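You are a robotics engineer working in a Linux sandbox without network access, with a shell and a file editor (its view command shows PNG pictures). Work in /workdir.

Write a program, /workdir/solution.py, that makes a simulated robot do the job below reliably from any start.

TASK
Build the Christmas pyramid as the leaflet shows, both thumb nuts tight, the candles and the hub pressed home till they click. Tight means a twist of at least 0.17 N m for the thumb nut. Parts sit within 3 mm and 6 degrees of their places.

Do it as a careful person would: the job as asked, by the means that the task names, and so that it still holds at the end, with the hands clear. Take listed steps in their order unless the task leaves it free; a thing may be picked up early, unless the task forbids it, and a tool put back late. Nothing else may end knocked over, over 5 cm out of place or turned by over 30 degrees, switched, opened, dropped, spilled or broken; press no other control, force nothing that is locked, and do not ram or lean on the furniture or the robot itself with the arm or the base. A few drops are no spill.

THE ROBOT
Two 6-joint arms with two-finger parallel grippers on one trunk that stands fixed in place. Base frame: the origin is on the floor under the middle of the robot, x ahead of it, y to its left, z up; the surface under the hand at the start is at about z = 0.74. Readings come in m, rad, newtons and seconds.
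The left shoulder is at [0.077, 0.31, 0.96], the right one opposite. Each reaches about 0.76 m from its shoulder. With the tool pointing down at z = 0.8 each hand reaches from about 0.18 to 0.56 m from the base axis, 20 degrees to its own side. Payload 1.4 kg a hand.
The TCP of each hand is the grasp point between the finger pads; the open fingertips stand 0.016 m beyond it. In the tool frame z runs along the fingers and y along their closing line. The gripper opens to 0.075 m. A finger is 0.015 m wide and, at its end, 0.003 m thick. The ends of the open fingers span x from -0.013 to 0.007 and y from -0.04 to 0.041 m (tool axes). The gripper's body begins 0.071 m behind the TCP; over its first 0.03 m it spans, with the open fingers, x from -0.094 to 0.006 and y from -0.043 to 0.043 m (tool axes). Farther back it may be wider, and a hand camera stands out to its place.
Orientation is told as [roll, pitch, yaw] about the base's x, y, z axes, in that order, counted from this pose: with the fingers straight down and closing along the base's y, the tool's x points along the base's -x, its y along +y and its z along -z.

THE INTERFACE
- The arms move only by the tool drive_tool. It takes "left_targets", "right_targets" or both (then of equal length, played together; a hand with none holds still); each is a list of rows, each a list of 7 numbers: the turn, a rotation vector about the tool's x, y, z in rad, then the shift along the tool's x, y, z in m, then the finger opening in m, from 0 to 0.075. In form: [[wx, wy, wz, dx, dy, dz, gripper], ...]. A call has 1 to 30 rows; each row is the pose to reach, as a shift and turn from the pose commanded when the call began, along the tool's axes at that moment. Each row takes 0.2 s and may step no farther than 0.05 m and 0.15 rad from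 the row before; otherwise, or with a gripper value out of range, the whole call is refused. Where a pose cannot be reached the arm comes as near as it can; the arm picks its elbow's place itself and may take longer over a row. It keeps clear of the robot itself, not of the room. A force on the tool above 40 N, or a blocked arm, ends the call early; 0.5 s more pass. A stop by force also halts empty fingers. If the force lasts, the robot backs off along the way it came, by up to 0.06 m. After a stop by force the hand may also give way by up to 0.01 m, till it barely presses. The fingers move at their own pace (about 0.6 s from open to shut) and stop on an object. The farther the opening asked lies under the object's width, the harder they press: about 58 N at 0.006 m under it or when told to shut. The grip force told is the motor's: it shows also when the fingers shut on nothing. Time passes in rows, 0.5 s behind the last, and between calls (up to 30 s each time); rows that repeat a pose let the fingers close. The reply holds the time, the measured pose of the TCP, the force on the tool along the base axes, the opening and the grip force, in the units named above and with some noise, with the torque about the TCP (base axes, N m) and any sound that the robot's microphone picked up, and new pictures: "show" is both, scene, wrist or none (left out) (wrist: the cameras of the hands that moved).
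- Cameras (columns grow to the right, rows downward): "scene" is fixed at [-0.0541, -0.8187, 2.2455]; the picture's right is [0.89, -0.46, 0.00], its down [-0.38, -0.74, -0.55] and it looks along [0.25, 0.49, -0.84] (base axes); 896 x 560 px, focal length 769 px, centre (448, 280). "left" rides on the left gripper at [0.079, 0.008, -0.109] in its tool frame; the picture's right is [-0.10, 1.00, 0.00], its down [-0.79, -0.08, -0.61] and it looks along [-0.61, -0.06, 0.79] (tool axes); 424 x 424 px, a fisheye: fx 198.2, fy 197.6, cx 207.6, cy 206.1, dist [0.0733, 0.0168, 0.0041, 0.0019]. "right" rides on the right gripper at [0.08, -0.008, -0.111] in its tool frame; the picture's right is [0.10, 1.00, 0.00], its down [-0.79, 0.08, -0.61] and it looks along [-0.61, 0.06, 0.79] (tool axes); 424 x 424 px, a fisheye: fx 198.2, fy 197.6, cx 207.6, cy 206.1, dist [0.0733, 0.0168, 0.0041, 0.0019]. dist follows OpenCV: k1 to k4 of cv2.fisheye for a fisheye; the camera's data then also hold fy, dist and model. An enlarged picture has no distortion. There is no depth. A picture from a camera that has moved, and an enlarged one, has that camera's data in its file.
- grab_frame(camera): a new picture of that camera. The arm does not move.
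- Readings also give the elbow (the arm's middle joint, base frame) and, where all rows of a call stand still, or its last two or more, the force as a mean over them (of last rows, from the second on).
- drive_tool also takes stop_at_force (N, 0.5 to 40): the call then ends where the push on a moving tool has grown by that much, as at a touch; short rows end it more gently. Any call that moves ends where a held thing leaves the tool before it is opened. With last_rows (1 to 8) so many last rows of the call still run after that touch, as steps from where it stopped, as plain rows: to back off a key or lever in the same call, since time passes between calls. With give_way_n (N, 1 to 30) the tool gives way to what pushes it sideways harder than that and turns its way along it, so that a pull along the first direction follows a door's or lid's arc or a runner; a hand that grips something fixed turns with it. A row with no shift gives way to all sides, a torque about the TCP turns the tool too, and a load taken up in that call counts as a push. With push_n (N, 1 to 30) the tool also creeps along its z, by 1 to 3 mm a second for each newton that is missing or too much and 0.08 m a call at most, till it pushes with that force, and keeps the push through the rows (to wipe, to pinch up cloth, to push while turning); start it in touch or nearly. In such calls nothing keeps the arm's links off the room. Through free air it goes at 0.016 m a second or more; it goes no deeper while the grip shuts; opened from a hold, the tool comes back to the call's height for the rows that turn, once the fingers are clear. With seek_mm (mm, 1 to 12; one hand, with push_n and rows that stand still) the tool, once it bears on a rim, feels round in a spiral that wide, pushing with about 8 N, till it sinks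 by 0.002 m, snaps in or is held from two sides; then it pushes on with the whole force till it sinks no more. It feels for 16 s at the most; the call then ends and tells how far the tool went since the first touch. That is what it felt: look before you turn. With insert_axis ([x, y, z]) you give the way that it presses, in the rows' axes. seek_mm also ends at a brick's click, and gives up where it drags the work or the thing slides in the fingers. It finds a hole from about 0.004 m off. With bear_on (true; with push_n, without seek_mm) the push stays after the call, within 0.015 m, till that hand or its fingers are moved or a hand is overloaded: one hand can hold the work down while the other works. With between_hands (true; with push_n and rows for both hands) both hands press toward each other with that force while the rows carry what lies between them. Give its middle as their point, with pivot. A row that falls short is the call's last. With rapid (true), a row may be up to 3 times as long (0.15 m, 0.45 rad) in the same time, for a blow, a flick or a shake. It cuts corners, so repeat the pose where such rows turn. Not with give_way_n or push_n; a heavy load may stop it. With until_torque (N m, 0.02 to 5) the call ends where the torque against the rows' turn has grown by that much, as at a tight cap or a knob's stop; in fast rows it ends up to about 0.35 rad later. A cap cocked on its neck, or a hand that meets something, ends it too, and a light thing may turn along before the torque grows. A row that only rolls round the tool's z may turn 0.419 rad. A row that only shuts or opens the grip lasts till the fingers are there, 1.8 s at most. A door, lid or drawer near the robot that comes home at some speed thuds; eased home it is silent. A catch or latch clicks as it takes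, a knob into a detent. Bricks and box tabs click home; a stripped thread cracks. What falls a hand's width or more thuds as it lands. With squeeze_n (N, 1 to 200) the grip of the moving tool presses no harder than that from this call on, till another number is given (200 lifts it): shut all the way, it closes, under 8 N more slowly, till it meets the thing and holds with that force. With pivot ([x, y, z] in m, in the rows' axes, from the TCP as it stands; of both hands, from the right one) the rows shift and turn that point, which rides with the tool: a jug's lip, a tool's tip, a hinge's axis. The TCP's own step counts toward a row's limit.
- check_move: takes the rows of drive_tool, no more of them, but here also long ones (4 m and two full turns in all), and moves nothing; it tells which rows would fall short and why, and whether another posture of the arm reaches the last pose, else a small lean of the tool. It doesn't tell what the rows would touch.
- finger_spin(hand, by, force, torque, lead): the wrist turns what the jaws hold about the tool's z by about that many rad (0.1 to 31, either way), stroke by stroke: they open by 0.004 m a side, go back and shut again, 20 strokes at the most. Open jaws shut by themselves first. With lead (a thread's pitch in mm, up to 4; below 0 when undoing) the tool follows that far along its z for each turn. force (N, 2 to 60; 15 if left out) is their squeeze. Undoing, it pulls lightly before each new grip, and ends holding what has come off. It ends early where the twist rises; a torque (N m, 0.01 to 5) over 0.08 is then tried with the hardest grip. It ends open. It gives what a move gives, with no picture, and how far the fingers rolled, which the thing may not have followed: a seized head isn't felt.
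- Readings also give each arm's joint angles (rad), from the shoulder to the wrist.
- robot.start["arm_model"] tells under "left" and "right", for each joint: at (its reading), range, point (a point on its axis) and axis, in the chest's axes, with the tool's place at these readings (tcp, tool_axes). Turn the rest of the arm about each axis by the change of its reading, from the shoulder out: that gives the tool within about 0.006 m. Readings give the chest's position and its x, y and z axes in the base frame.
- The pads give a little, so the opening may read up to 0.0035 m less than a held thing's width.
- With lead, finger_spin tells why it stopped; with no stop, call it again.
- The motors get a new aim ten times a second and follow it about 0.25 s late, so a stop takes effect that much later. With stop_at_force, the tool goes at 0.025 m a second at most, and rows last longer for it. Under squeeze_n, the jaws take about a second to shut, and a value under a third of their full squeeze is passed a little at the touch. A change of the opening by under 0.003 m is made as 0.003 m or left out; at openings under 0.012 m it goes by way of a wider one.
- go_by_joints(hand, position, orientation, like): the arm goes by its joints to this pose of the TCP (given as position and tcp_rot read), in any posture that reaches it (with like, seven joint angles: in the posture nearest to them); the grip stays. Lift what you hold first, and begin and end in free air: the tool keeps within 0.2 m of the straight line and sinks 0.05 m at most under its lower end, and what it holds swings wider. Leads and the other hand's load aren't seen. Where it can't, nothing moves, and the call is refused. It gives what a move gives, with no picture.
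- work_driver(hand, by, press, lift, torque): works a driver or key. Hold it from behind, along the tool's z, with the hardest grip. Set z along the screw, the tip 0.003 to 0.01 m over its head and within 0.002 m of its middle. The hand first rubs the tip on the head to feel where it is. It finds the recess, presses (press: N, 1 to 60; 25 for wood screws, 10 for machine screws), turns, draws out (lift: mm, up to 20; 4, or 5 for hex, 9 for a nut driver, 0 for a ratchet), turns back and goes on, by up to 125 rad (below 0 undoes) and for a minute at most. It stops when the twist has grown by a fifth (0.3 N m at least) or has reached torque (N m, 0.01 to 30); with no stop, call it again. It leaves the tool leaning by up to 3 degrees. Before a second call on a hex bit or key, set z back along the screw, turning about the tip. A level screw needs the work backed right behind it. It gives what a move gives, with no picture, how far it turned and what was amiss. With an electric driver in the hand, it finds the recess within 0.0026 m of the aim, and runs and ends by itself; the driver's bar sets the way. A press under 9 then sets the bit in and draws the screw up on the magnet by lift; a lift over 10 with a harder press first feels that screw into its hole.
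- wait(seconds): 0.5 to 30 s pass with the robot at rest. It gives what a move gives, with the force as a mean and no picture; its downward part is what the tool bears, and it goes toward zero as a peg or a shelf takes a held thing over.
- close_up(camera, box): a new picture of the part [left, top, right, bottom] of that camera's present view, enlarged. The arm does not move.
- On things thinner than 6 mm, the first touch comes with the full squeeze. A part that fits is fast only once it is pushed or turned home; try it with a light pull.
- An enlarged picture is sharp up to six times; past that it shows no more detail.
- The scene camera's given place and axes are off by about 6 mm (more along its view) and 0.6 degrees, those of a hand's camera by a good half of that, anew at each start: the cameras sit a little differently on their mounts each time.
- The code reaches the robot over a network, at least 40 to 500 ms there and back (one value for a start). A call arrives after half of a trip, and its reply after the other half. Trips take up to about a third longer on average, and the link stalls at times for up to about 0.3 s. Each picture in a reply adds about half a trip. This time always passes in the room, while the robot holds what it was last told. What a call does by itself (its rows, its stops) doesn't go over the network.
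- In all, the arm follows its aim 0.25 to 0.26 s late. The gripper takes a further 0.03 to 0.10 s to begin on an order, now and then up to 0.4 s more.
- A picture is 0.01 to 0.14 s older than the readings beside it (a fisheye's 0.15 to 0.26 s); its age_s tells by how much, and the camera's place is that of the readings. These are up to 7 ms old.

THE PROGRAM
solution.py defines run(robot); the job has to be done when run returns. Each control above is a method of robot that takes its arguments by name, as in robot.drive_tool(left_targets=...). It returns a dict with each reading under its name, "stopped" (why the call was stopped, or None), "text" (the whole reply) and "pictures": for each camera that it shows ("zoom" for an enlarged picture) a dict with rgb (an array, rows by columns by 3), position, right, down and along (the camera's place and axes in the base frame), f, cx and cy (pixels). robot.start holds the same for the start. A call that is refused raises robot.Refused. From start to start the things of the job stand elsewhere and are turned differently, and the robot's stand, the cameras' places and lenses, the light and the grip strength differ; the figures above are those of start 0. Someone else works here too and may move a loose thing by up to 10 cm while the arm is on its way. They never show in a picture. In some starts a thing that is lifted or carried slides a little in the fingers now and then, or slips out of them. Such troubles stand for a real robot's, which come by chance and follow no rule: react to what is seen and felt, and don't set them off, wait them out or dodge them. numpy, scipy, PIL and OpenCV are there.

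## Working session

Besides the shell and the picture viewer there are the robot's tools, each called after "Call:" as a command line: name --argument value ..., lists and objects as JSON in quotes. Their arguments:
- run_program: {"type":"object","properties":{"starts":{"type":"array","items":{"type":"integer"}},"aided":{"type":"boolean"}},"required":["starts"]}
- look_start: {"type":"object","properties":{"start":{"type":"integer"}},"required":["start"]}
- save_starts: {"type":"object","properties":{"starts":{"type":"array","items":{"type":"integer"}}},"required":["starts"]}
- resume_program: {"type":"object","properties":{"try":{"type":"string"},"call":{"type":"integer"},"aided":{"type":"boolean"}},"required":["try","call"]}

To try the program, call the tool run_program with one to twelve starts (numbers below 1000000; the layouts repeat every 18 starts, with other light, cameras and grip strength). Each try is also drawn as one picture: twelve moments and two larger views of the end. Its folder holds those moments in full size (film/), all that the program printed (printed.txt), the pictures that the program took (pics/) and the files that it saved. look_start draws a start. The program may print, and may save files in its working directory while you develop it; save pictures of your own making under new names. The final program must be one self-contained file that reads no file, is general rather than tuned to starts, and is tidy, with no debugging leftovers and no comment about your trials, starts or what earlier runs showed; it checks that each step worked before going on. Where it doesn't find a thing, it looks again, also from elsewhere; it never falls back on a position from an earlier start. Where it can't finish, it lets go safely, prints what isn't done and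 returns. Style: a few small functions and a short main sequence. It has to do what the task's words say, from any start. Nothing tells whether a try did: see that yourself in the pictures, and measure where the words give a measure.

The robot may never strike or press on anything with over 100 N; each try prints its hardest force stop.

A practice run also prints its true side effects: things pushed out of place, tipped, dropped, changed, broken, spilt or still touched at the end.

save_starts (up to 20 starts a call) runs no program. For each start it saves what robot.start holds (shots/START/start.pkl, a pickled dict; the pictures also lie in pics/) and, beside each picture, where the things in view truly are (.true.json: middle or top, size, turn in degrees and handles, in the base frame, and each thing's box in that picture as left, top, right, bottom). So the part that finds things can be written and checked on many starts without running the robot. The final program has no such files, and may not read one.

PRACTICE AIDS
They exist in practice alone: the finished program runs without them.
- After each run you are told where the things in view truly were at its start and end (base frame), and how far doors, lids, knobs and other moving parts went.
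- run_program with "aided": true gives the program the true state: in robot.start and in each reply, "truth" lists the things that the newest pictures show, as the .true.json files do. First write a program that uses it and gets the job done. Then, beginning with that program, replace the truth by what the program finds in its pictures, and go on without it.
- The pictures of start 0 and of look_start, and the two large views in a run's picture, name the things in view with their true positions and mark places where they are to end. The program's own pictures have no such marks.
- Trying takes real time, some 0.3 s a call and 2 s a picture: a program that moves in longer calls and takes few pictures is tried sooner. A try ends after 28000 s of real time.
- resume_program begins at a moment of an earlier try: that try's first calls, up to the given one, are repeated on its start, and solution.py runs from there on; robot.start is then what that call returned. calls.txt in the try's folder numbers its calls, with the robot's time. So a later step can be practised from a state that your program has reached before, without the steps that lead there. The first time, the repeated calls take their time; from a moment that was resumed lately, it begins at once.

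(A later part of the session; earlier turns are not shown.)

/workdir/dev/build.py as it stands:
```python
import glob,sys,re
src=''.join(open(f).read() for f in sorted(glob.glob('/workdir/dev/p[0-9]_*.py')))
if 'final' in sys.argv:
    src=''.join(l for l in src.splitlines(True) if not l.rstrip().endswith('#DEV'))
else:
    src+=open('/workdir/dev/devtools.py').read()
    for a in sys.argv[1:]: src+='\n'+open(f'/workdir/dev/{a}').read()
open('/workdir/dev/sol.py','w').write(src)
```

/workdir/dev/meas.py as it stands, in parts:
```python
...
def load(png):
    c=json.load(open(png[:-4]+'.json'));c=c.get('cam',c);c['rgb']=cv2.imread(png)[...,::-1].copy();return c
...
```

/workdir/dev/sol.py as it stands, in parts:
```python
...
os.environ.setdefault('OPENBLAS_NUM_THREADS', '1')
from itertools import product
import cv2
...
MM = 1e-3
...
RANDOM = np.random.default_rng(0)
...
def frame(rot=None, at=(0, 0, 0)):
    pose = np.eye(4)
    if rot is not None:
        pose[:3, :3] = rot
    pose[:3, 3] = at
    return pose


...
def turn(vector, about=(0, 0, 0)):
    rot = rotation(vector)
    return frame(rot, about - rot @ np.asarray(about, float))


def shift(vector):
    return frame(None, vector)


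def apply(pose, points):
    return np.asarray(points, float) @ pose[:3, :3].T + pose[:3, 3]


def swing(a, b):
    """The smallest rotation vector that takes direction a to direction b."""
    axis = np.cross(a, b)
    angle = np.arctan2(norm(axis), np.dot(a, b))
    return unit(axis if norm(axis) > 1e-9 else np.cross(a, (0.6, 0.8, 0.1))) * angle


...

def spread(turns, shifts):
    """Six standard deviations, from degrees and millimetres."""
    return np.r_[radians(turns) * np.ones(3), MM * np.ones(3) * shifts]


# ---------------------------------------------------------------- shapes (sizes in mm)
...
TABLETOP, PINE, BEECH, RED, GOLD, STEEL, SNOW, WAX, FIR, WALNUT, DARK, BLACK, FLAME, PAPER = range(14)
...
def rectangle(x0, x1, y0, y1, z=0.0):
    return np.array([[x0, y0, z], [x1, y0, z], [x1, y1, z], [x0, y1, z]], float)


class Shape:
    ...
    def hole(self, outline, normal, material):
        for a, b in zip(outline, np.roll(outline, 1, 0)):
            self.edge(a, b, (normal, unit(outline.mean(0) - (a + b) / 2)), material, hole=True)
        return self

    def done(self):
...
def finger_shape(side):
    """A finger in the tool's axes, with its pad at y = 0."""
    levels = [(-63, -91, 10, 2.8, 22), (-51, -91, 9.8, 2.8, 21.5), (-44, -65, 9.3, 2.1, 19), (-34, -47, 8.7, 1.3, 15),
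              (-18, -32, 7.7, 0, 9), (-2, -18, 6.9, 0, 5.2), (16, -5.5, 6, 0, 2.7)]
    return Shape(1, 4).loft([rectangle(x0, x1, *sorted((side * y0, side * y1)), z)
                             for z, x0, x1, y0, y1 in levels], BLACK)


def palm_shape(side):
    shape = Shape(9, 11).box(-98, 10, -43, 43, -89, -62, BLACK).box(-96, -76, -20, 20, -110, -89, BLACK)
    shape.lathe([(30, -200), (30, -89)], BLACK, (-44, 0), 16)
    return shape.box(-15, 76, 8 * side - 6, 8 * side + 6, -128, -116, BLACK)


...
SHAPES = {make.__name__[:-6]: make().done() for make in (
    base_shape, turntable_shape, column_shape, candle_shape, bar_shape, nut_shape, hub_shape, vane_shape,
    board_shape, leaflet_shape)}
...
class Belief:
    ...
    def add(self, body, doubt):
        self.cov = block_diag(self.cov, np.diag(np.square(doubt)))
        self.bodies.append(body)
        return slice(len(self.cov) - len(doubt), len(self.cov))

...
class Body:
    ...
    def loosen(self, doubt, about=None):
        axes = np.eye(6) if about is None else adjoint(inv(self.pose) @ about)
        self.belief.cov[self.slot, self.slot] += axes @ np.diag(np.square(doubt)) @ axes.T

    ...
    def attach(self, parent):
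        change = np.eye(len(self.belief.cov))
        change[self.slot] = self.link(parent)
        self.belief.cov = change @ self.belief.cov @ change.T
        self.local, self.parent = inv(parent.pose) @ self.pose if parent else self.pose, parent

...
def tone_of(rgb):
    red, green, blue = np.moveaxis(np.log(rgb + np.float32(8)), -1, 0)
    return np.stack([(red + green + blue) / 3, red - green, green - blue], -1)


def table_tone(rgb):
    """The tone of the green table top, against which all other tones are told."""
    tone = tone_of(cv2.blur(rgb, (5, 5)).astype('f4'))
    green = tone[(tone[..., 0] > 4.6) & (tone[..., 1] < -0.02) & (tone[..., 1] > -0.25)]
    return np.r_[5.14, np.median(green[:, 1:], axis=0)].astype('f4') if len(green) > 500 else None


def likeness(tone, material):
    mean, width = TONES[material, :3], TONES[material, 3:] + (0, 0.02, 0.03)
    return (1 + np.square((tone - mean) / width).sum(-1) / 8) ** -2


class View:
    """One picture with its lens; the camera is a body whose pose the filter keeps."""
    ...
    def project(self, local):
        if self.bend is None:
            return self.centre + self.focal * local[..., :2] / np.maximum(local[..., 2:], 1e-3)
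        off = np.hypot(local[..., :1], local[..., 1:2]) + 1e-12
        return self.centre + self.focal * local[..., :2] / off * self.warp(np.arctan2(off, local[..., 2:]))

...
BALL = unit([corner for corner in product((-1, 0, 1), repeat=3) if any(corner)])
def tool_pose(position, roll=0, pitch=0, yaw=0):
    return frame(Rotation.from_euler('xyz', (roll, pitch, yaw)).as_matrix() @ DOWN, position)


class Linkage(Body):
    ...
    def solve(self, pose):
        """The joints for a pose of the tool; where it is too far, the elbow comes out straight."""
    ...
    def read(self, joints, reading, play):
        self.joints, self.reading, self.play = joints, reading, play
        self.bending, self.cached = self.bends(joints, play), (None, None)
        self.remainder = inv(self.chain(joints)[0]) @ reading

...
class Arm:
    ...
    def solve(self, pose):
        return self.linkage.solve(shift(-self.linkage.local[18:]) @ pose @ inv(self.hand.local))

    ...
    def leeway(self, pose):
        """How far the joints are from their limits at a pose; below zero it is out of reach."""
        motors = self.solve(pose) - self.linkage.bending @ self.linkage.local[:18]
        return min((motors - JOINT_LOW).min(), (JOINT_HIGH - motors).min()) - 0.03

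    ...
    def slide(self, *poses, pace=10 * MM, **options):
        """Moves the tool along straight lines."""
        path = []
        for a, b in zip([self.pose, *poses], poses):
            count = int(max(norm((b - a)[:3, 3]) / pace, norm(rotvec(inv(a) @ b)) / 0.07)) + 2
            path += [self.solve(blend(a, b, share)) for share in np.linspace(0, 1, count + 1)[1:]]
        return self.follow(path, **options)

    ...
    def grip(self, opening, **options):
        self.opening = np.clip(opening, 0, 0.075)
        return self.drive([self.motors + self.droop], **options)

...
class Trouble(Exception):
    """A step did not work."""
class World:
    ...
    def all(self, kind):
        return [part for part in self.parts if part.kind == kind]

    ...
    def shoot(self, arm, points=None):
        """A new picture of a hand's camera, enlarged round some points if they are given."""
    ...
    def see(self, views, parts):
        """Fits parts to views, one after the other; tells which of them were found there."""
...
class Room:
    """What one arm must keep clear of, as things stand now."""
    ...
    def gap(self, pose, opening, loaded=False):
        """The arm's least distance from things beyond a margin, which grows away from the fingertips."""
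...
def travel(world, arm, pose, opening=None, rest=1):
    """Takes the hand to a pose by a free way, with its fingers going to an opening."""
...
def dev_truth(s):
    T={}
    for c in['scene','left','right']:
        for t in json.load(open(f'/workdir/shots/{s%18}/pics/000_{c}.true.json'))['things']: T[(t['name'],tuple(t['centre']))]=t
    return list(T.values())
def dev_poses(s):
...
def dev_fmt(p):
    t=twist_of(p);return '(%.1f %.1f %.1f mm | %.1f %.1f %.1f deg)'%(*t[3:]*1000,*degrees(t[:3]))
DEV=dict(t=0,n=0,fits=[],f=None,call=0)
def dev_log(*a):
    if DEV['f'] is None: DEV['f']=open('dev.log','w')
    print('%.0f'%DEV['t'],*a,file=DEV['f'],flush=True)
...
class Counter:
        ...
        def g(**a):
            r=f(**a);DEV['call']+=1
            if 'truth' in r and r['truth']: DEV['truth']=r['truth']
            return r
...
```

View /tmp/lay.png

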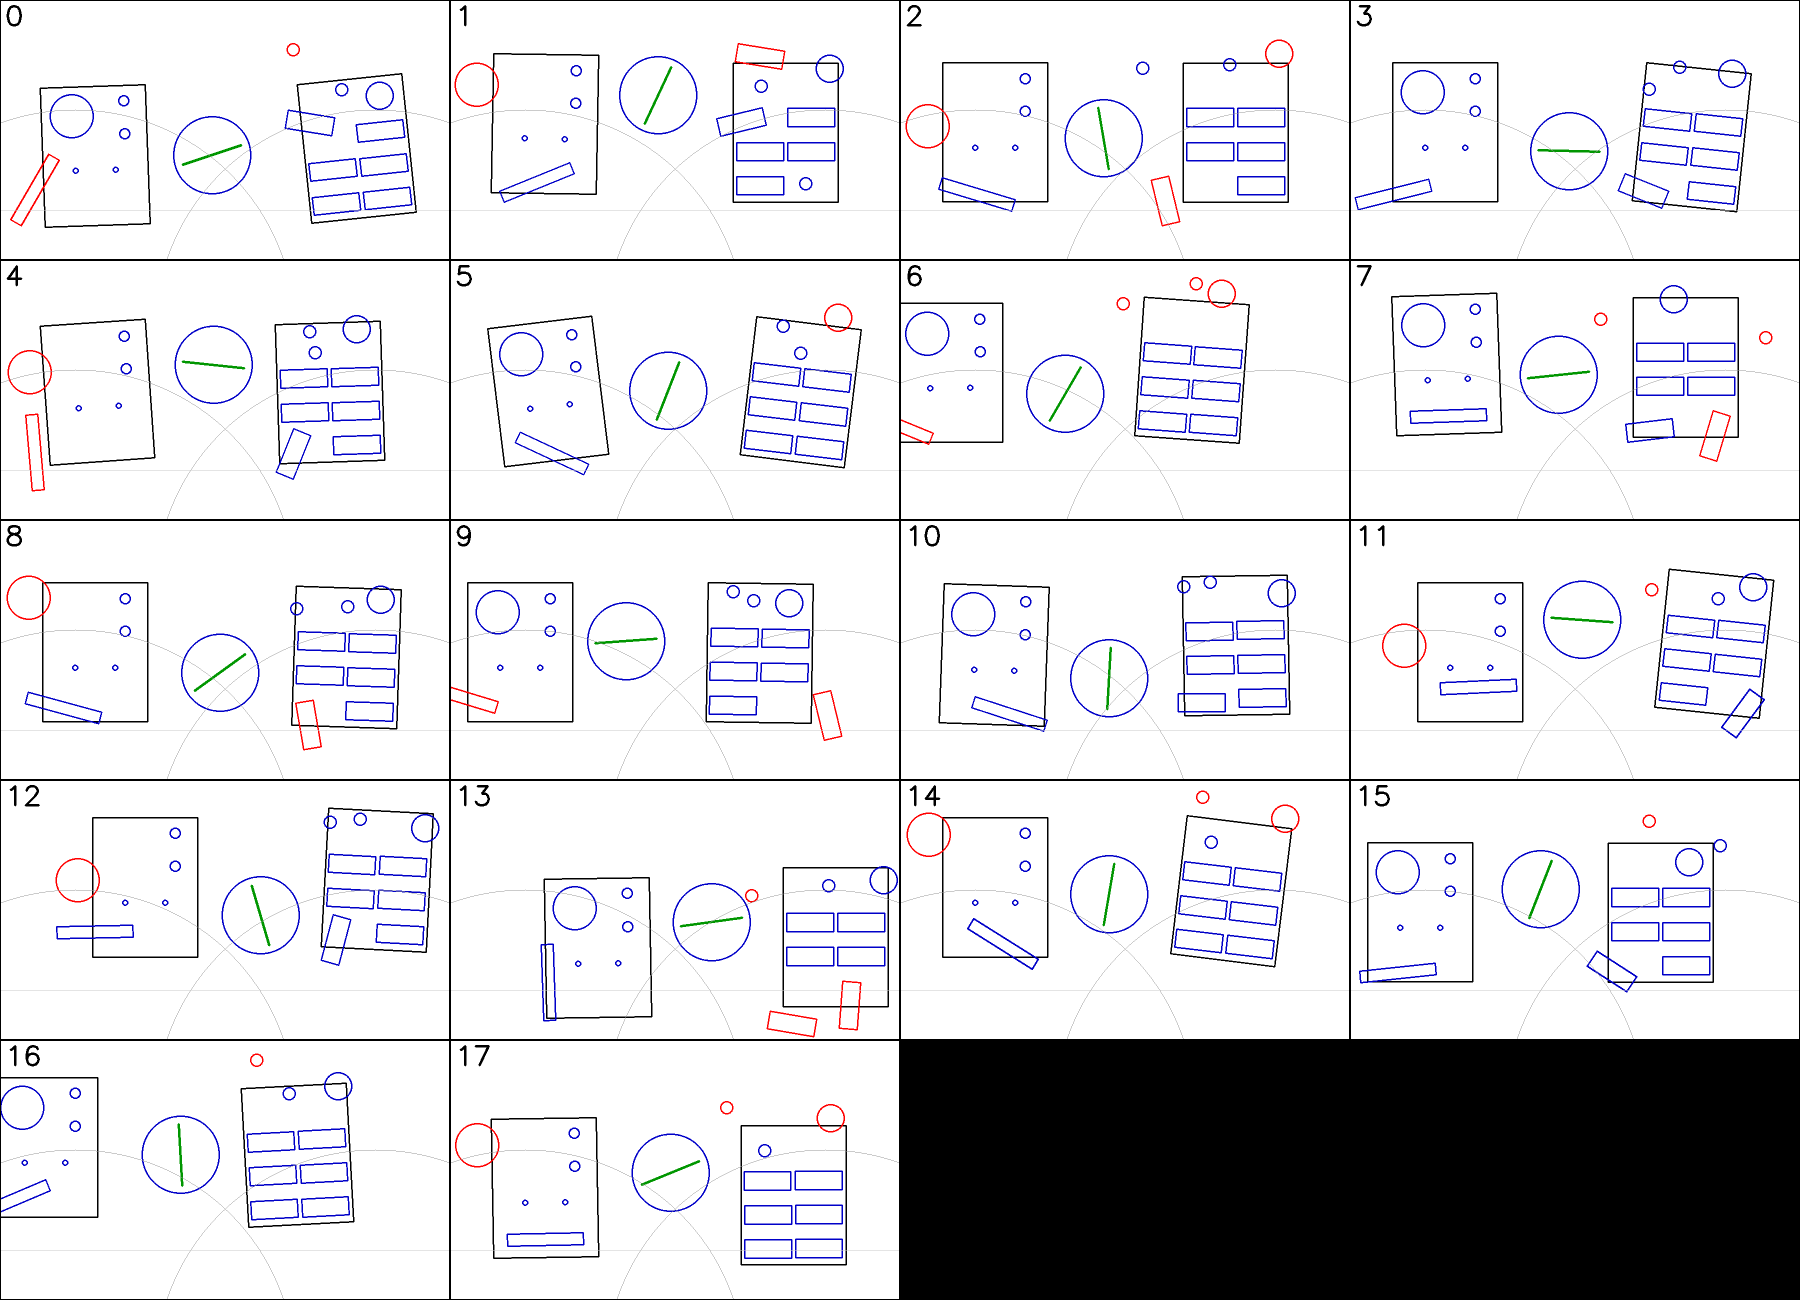

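```bash
cd /workdir/dev; export PYTHONPATH=$PYTHONPATH:/workdir/dev; cat > /tmp/reach.py <<'E'
from sol import *
import pickle
class R: pass
r=R();r.start=pickle.load(open('/workdir/shots/0/start.pkl','rb'))
w=World(r);a=w.right
for z in(.76,.80,.865,.90,.93,.96,.99):
  for pitch in(0,-15,-30):
    out=[]
    for yaw in(0,45,90,110):
        ds=[d for d in np.arange(.12,.8,.005) if a.leeway(tool_pose((.06+d,-.3,z),0,radians(pitch),radians(yaw)))>0]
        out.append('%.2f-%.2f'%(min(ds),max(ds)) if ds else '-')
    print(z,pitch,out)
print(r.start['arm_model']['right'])
# table edge from scene pictures
for s in range(18):
    st=pickle.load(open(f'/workdir/shots/{s}/start.pkl','rb'));p=st['pictures']['scene'];v=View(p)
    T=frame(np.c_[p['right'],p['down'],p['along']],p['position'])
    t=tone_of(v.smooth)-table_tone(p['rgb']);g=likeness(t,TABLETOP)>.3
    e=[]
    for y in(-.6,-.45,-.3,.45,.6):
        xs=np.arange(.1,.45,.004);u=v.project(apply(inv(T),np.c_[xs,xs*0+y,xs*0+.74])).round().astype(int).clip(0,[895,559])
        m=g[u[:,1],u[:,0]];e.append(xs[m.argmax()] if m.any() else np.nan)
    B=[T for k,T in dev_poses(s) if k=='board']
    print(s,np.array(e)*1000,[round(apply(T,rectangle(-.139,.139,-.105,.105))[:,0].min()*1000) for T in B])
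E
python3 /tmp/reach.py
```

```text
0.76 0 ['0.12-0.49', '0.12-0.50', '0.12-0.53', '0.12-0.54']
0.76 -15 ['0.12-0.55', '0.12-0.54', '0.12-0.53', '0.12-0.52']
0.76 -30 ['0.19-0.61', '0.16-0.59', '0.12-0.53', '-']
0.8 0 ['0.12-0.48', '0.12-0.49', '0.12-0.52', '0.12-0.54']
0.8 -15 ['0.12-0.55', '0.12-0.54', '0.12-0.53', '0.12-0.52']
0.8 -30 ['0.17-0.61', '0.12-0.58', '0.12-0.52', '-']
0.865 0 ['0.12-0.47', '0.12-0.48', '0.12-0.51', '0.12-0.52']
0.865 -15 ['0.12-0.53', '0.12-0.52', '0.12-0.51', '0.12-0.49']
0.865 -30 ['0.14-0.60', '0.12-0.57', '0.12-0.50', '-']
0.9 0 ['0.12-0.45', '0.12-0.46', '0.12-0.49', '0.12-0.51']
0.9 -15 ['0.12-0.52', '0.12-0.51', '0.12-0.49', '0.12-0.47']
0.9 -30 ['0.14-0.59', '0.12-0.56', '0.12-0.48', '-']
0.93 0 ['0.12-0.43', '0.12-0.44', '0.12-0.47', '0.12-0.49']
0.93 -15 ['0.12-0.51', '0.12-0.50', '0.12-0.47', '0.12-0.44']
0.93 -30 ['0.14-0.57', '0.12-0.55', '0.12-0.46', '-']
0.96 0 ['0.12-0.40', '0.12-0.41', '0.12-0.44', '0.12-0.46']
0.96 -15 ['0.12-0.49', '0.12-0.48', '0.12-0.44', '0.13-0.40']
0.96 -30 ['0.13-0.56', '0.12-0.53', '0.14-0.42', '-']
0.99 0 ['0.12-0.36', '0.12-0.37', '0.12-0.40', '0.15-0.42']
0.99 -15 ['0.12-0.47', '0.12-0.46', '0.15-0.39', '0.20-0.33']
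0.99 -30 ['0.12-0.54', '0.12-0.52', '0.20-0.37', '-']
{'at': [0.29147, 0.24662, 0.0, 1.53292, 1.35088, 1.56259, 0.28972], 'range': [[-2.58309, 3.01942], [-1.53589, 2.05949], [0.0, 0.0], [0.03491, 3.05433], [-1.53589, 1.53589], [0.03491, 3.10669], [-2.05949, 2.05949]], 'point': [[0.06, -0.3, -0.0409], [0.0791, -0.2942, 0.0], [0.0791, -0.2942, 0.0], [0.1409, -0.2757, 0.256], [0.3824, -0.2033, 0.264], [0.421, -0.1917, 0.1904], [0.3835, -0.2026, 0.1547]], 'axis': [[0.0, 0.0, 1.0], [-0.2874, 0.9578, 0.0], [0.0, 0.0, 0.0], [-0.2874, 0.9578, 0.0], [-0.2874, 0.9578, 0.0], [-0.9578, -0.2874, -0.0113], [0.0084, 0.0111, -0.9999]], 'slides': [False, False, False, False, False, False, False], 'tcp': [0.3406, -0.2013, 0.0233], 'tool_axes': [[-1.0, -0.0017, -0.0084], [-0.0018, 0.9999, 0.0111], [0.0084, 0.0111, -0.9999]]}
0 [188. 212. 212. 216. 216.] [265, 274]
1 [256. 256. 256.  nan 140.] [331, 316]
2 [188. 248. 272.  nan  nan] [316, 316]
3 [308. 276. 260. 264. 316.] [316, 296]
4 [372. 444.  nan 272. 272.] [310, 312]
5 [256. 256. 260. 264. 268.] [306, 304]
6 [224.  nan 368. 300. 304.] [355, 354]
7 [408. 304. 308. 312. 432.] [368, 366]
8 [184. 272. 272. 268. 268.] [316, 303]
9 [100. 156. 256.  nan 260.] [316, 313]
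10 [236. 264. 264. 268. 268.] [308, 328]
11 [128. 228. 264. 260. 264.] [316, 323]
12 [ nan  nan  nan 320. 320.] [366, 375]
13 [184. 216. 216. 212.  nan] [243, 266]
14 [340. 324. 316. 316. 324.] [366, 346]
15 [260. 256. 260.  nan 292.] [316, 316]
16 [ nan 324. 320. 336. 388.] [366, 345]
17 [136. 224. 224. 100. 100.] [283, 270]
```

```bash
cd /workdir/dev; for f in p[0-9]_*.py; do mv $f p0${f#p}; done; sed -i "s/p\[0-9\]_/p[0-9][0-9]_/" build.py; git mv 2>/dev/null; mv p09_work.py old_p9.py; ls; export PYTHONPATH=$PYTHONPATH:/workdir/dev; python3 build.py; python3 - <<'E'
from sol import *
seen={}
for s in range(18):
    for t in dev_truth(s):
        if t['tilt']==0: seen.setdefault(t['name'],set()).add((tuple(t['size']),tuple(t['foot_top_z'])))
for k,v in seen.items(): print(k,v)
for k,s in SHAPES.items(): print(k,np.ptp(s.cloud,axis=0)*1000,len(s.cloud),len(s.points))
E
cat ../runs/010_start10/printed.txt | tail -30; cat ../runs/010_start10/pics/*_zoom.json | head -c 600
```

```text
__pycache__
build.py
devtools.py
dims.py
kin.py
meas.py
old_p9.py
old_vision.py
p01_maths.py
p02_shapes.py
p03_parts.py
p04_filter.py
p05_vision.py
p06_arm.py
p07_world.py
pshapes.py
sol.py
x1.py
x2.py
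x3.py
pyramid base {((0.155, 0.155, 0.124), (0.74, 0.864))}
turntable {((0.087, 0.087, 0.134), (0.746, 0.88))}
column {((0.02, 0.02, 0.086), (0.746, 0.832))}
vane {((0.094, 0.036, 0.035), (0.745, 0.78))}
thumb nut {((0.024, 0.024, 0.025), (0.74, 0.765)), ((0.024, 0.024, 0.025), (0.756, 0.781))}
battery candle {((0.012, 0.012, 0.065), (0.744, 0.809))}
vane hub {((0.053, 0.054, 0.05), (0.756, 0.806))}
cross bar {((0.152, 0.024, 0.01), (0.756, 0.766))}
base [155.7 155.7 124. ] 9834 6352
turntable [ 87.  87. 134.] 4317 4704
column [20. 20. 86.] 1294 2304
candle [11.69 11.57 65.  ] 560 2240
bar [152.   24.    9.6] 2054 768
nut [24.6 24.6 25. ] 726 1328
hub [54. 54. 50.] 1949 2880
vane [94.   36.14 34.3 ] 2114 484
board [278. 210.  16.] 8766 672
leaflet [174.   426.   264.06] 8576 1068
{"position": [0.2467, 0.2591, 1.0682], "right": [0.0925, 0.995, 0.0359], "down": [0.5134, -0.0786, 0.8545], "along": [0.8531, -0.0607, -0.5181], "f": 596.0, "cx": 227.4, "cy": 215.5, "age_s": 0.23}{"position": [0.2906, 0.3207, 1.0881], "right": [0.8933, 0.4476, 0.0419], "down": [0.3265, -0.7099, 0.6239], "along": [0.309, -0.5437, -0.7803], "f": 1140.8, "cx": 239.3, "cy": 218.3, "age_s": 0.25}{"position": [0.2454, -0.2596, 1.0706], "right": [-0.0953, 0.9949, -0.0342], "down": [0.5142, 0.0787, 0.8541], "along": [0.8524, 0.0639, -0.5191], "f": 575.1, "cx": 230.3, "cy": 235.4, "age_s": 0.208}{"pos
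```

```bash
cd /workdir/dev; cat > p09_plan.py <<'E'


# ---------------------------------------------------------------- grasps

SPINS = [turn(Z * k * pi / 12) for k in range(24)]
FLIPS = [np.eye(4), turn(Z * pi), turn(X * pi), turn(Y * pi)]
SYMMETRIES = dict(base=FLIPS[:2], turntable=SPINS, candle=SPINS, nut=SPINS, hub=SPINS, vane=FLIPS[:1], bar=FLIPS,
                  column=[flip @ spin for flip in FLIPS[::2] for spin in SPINS])

# Where each part may be pinched: x and z on it, how far the fingertips pass that point, its width there, a cost.
PINCHES = dict(base=[(0, 22.5, 4, 23, 0)],
               turntable=[(0, 82, 14, 6, 0), (0, 122, 9, 6, 0.5)],
               candle=[(0, 38, 11, 11.8, 0), (0, 38, 3.5, 11.8, 0.3), (0, 12, 3.5, 11.8, 1)],
               column=[(0, 36, 11, 20, 0), (0, 36, 6, 20, 0.2)],
               bar=[(0, 0, 2.5, 24, 0), (0, 0, 1, 24, 0.2), (31, 0, 2.5, 24, 0.4), (50, 0, 2, 24, 0.8)],
               nut=[(0, 13, 6, 24.6, 0), (0, 13, 3.5, 24.6, 0.3)],
               hub=[(0, 29, 9, 14, 0), (0, 9, 5, 54, 0.6)],
               vane=[(9, 9, 6, 8.7, 0), (9, 9, 3.5, 8.7, 0.2), (26, 8, 4, 8.7, 1), (0, -6, 4, 5.6, 1)])


class Grasp:
    """A pose of the tool in a part's frame."""

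    def __init__(self, pose, width, depth, cost):
        self.pose, self.width, self.depth, self.cost = pose, width, depth, cost
        self.opening = round(width + 0.014, 4)

    def turned(self, symmetry):
        return Grasp(symmetry @ self.pose, self.width, self.depth, self.cost)


@cache
def grasps(kind):
    """All pinches of a part in which nothing but the pads touches it, the best first."""
    found, yaws = [], dict(vane=(0, 180), base=(60, 75, 90, 105, 120), bar=(0, 180)).get(kind, (0,))
    hand = np.vstack([finger_shape(1).done().cloud, palm_shape(1).done().cloud])
    tree = cKDTree(hand)
    for (x, z, depth, width, cost), pitch, yaw in product(PINCHES[kind], radians(range(-180, 180, 15)), radians(yaws)):
        pose = tool_pose((x * MM, 0, z * MM), 0, pitch, yaw) @ shift((depth - 16) * MM * Z)
        cloud = apply(inv(pose), SHAPES[kind].cloud)
        cloud[:, 1] = np.abs(cloud[:, 1]) - width * MM / 2
        beside = cloud[(cloud[:, 1] > MM) | (cloud[:, 2] < -0.055)]
        if not len(beside) or tree.query(beside, distance_upper_bound=0.01)[0].min() > 2.5 * MM:
            found.append(Grasp(pose, width * MM, depth * MM, cost + min(abs(pitch), 1.2)))
    return sorted(found, key=lambda grasp: grasp.cost)


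def backed(pose, distance):
    return pose @ shift(-distance * Z)


def raised(pose, height):
    return shift(height * Z) @ pose


def awkwardness(arm, pose):
    """A cost for a pose of the tool; it is infinite out of reach."""
    joints, leeway = arm.solve(pose), arm.leeway(pose)
    return 3 * max(0, 0.2 - leeway) + 0.1 * abs(joints[5]) + 0.2 * abs(joints[4] - pi / 2) if leeway > 0 else np.inf


def easiest(room, poses, opening, rise):
    """Of some tool poses, the cost and number of the best one that the hand can back away from and rise from."""
    arm, options = room.arm, []
    for k, pose in enumerate(poses):
        if pose[2, 2] < 0.3 and arm.leeway(pose) > 0:
            way = [pose, raised(pose, rise), backed(pose, 0.015), backed(pose, 0.04)]
            options.append((max(awkwardness(arm, step) for step in way[:2] + way[3:]), k, way))
    for cost, k, way in sorted(options):
        if cost < np.inf and all(room.gap(step, opening) > 0 for step in way):
            return cost, k
    return np.inf, None


def picks(room, part):
    """The grasps by which an arm can take a part from where it lies, with their costs."""
    for grasp in grasps(part.kind):
        turned = [grasp.turned(symmetry) for symmetry in SYMMETRIES[part.kind]]
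        cost, k = easiest(room, [part.pose @ option.pose for option in turned], grasp.opening, 0.03)
        yield (cost + grasp.cost, turned[k]) if k is not None else (np.inf, grasp)


def put_cost(room, seat, grasp):
    return easiest(room, [goal @ grasp.pose for goal in seat.goals()], grasp.width + 0.01, seat.rise)[0] + grasp.cost


def plan_pick(world, part, seat):
    """The arm and grasp for a part: best of all one that also serves to put it in its seat."""
    best = np.inf, None, None
    for arm in world.arms:
        room = Room(world, arm)
        for cost, grasp in picks(room, part):
            if cost < best[0]:
                cost += min(put_cost(room, seat, grasp), 10)
                if cost < best[0]:
                    best = cost, arm, grasp
    if best[1] is None:
        raise Trouble(f'no hand can take the {part.kind} where it lies')
    dev_log('plan', part.kind, best[1].name, '%.2f' % best[0], dev_fmt(best[2].pose))  #DEV
    return best[1:]
E
cat > p10_work.py <<'E'


# ---------------------------------------------------------------- picking and putting

class Seat:
    """A part's place on its host. Mouths are the heights over that place at which it has to find a hole."""

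    def __init__(self, kind, host, local, mouths=(), push=0):
        self.kind, self.host, self.local, self.push, self.part = kind, host, local, push, None
        self.mouths = [mouth * MM for mouth in mouths]
        self.rise = max(self.mouths, default=0.01) + 0.016

    @property
    def pose(self):
        return self.host.pose @ self.local if self.host else self.local

    def goals(self):
        return [self.pose @ symmetry for symmetry in SYMMETRIES[self.kind]]

    def offset(self, part):
        """The part's pose in the seat's frame, as near to none as its symmetry allows."""
        offsets = [inv(self.pose) @ part.pose @ symmetry for symmetry in SYMMETRIES[self.kind]]
        return max(offsets, key=np.trace)


def look(world, arm, parts, points=None):
    """Takes an enlarged picture of some parts and tells which of them were found."""
    view = world.shoot(arm, np.vstack([part.cloud[::7] for part in parts]) if points is None else points)
    return world.see(view, parts)


def settle_in_pads(part, grasp):
    """Where a part comes to lie in the tool's frame when the pads close on it."""
    pinch = apply(part.local, apply(grasp.pose, (0.016 - grasp.depth) * Z))
    if part.kind in ('vane', 'bar'):
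        across = part.local[:3, :3] @ grasp.pose[:3, 1]
        straighten = swing(across, Y)
    else:
        straighten = swing(part.local[:3, 2], part.local[:3, 2] * (1, 0, 1))
    part.local = shift(-pinch[1] * Y) @ turn(straighten, pinch) @ part.local
    part.loosen(spread((1, 1, 1.5), (0.5, 0.3, 0.5)), part.parent.pose @ shift(pinch))


def close_on(world, arm, part, grasp):
    """Brings the open fingers round a part, by sight, and shuts them."""
    travel(world, arm, backed(part.pose @ grasp.pose, 0.04), grasp.opening)
    for distance in (0.016, 0):
        if part not in look(world, arm, [part]):
            raise Trouble(f'the {part.kind} is not where it was')
        arm.slide(backed(part.pose @ grasp.pose, distance), pace=6 * MM)
    dev_log('grasp error', dev_fmt(inv(part.pose @ grasp.pose) @ arm.pose))  #DEV
    arm.grip(0, squeeze_n=SQUEEZE)
    if abs(arm.width - grasp.width + MM) > 3.5 * MM:
        raise Trouble(f'the {part.kind} is not in the fingers')
    part.attach(arm.hand)
    settle_in_pads(part, grasp)
    arm.held, arm.grasp = part, grasp


def pick(world, arm, part, grasp):
    close_on(world, arm, part, grasp)
    arm.slide(raised(arm.pose, 0.03), pace=6 * MM)
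    if part not in look(world, arm, [part]):
        raise Trouble(f'the {part.kind} is not seen in the fingers')
    dev_log('in hand', dev_fmt(part.local @ grasp.pose))  #DEV


def let_go(arm, parent=None):
    """Opens the fingers and backs the hand away."""
    if arm.held:
        arm.held.attach(parent)
    arm.held = None
    arm.grip(arm.grasp.width + 0.011)
    arm.slide(backed(arm.pose, 0.04), pace=8 * MM)


def find_mouth(world, arm, seat, goal, mouth, neighbours):
    """Lowers the held part lightly on a hole, aiming anew by sight, till it goes in."""
    part = arm.held
    for attempt in range(12):
        def target(height):
            return shift(stray + height * Z) @ seat.pose @ goal @ inv(part.local)

        stray = np.r_[RANDOM.standard_normal(2), 0] * min(0.25 * max(attempt - 1, 0), 1.2) * MM
        arm.slide(target(mouth + 5 * MM), pace=5 * MM, free=not attempt)
        spot = apply(seat.pose, seat.spots) + mouth * Z
        if part not in look(world, arm, [*neighbours, part], (spot[:, None] + 0.035 * BALL).reshape(-1, 3)):
            raise Trouble(f'the {part.kind} is not seen in the fingers')
        dev_log('hover', dev_fmt(seat.offset(part)))  #DEV
        arm.slide(target(mouth + 2.5 * MM), target(mouth - 7 * MM), pace=2.5 * MM, free=False)
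        dev_log('peck', attempt, dev_fmt(seat.offset(part)), mouth * 1000)  #DEV
        if seat.offset(part)[2, 3] < mouth - 4 * MM:
            return
    raise Trouble(f'the {part.kind} does not go in')
E
python3 - <<'E'
import re
s=open('p01_maths.py').read().replace("from itertools import product","from functools import cache\nfrom itertools import product").replace("\n\n\n\ndef spread","\n\n\ndef spread");open('p01_maths.py','w').write(s)
E
```

```text
(no output)
```

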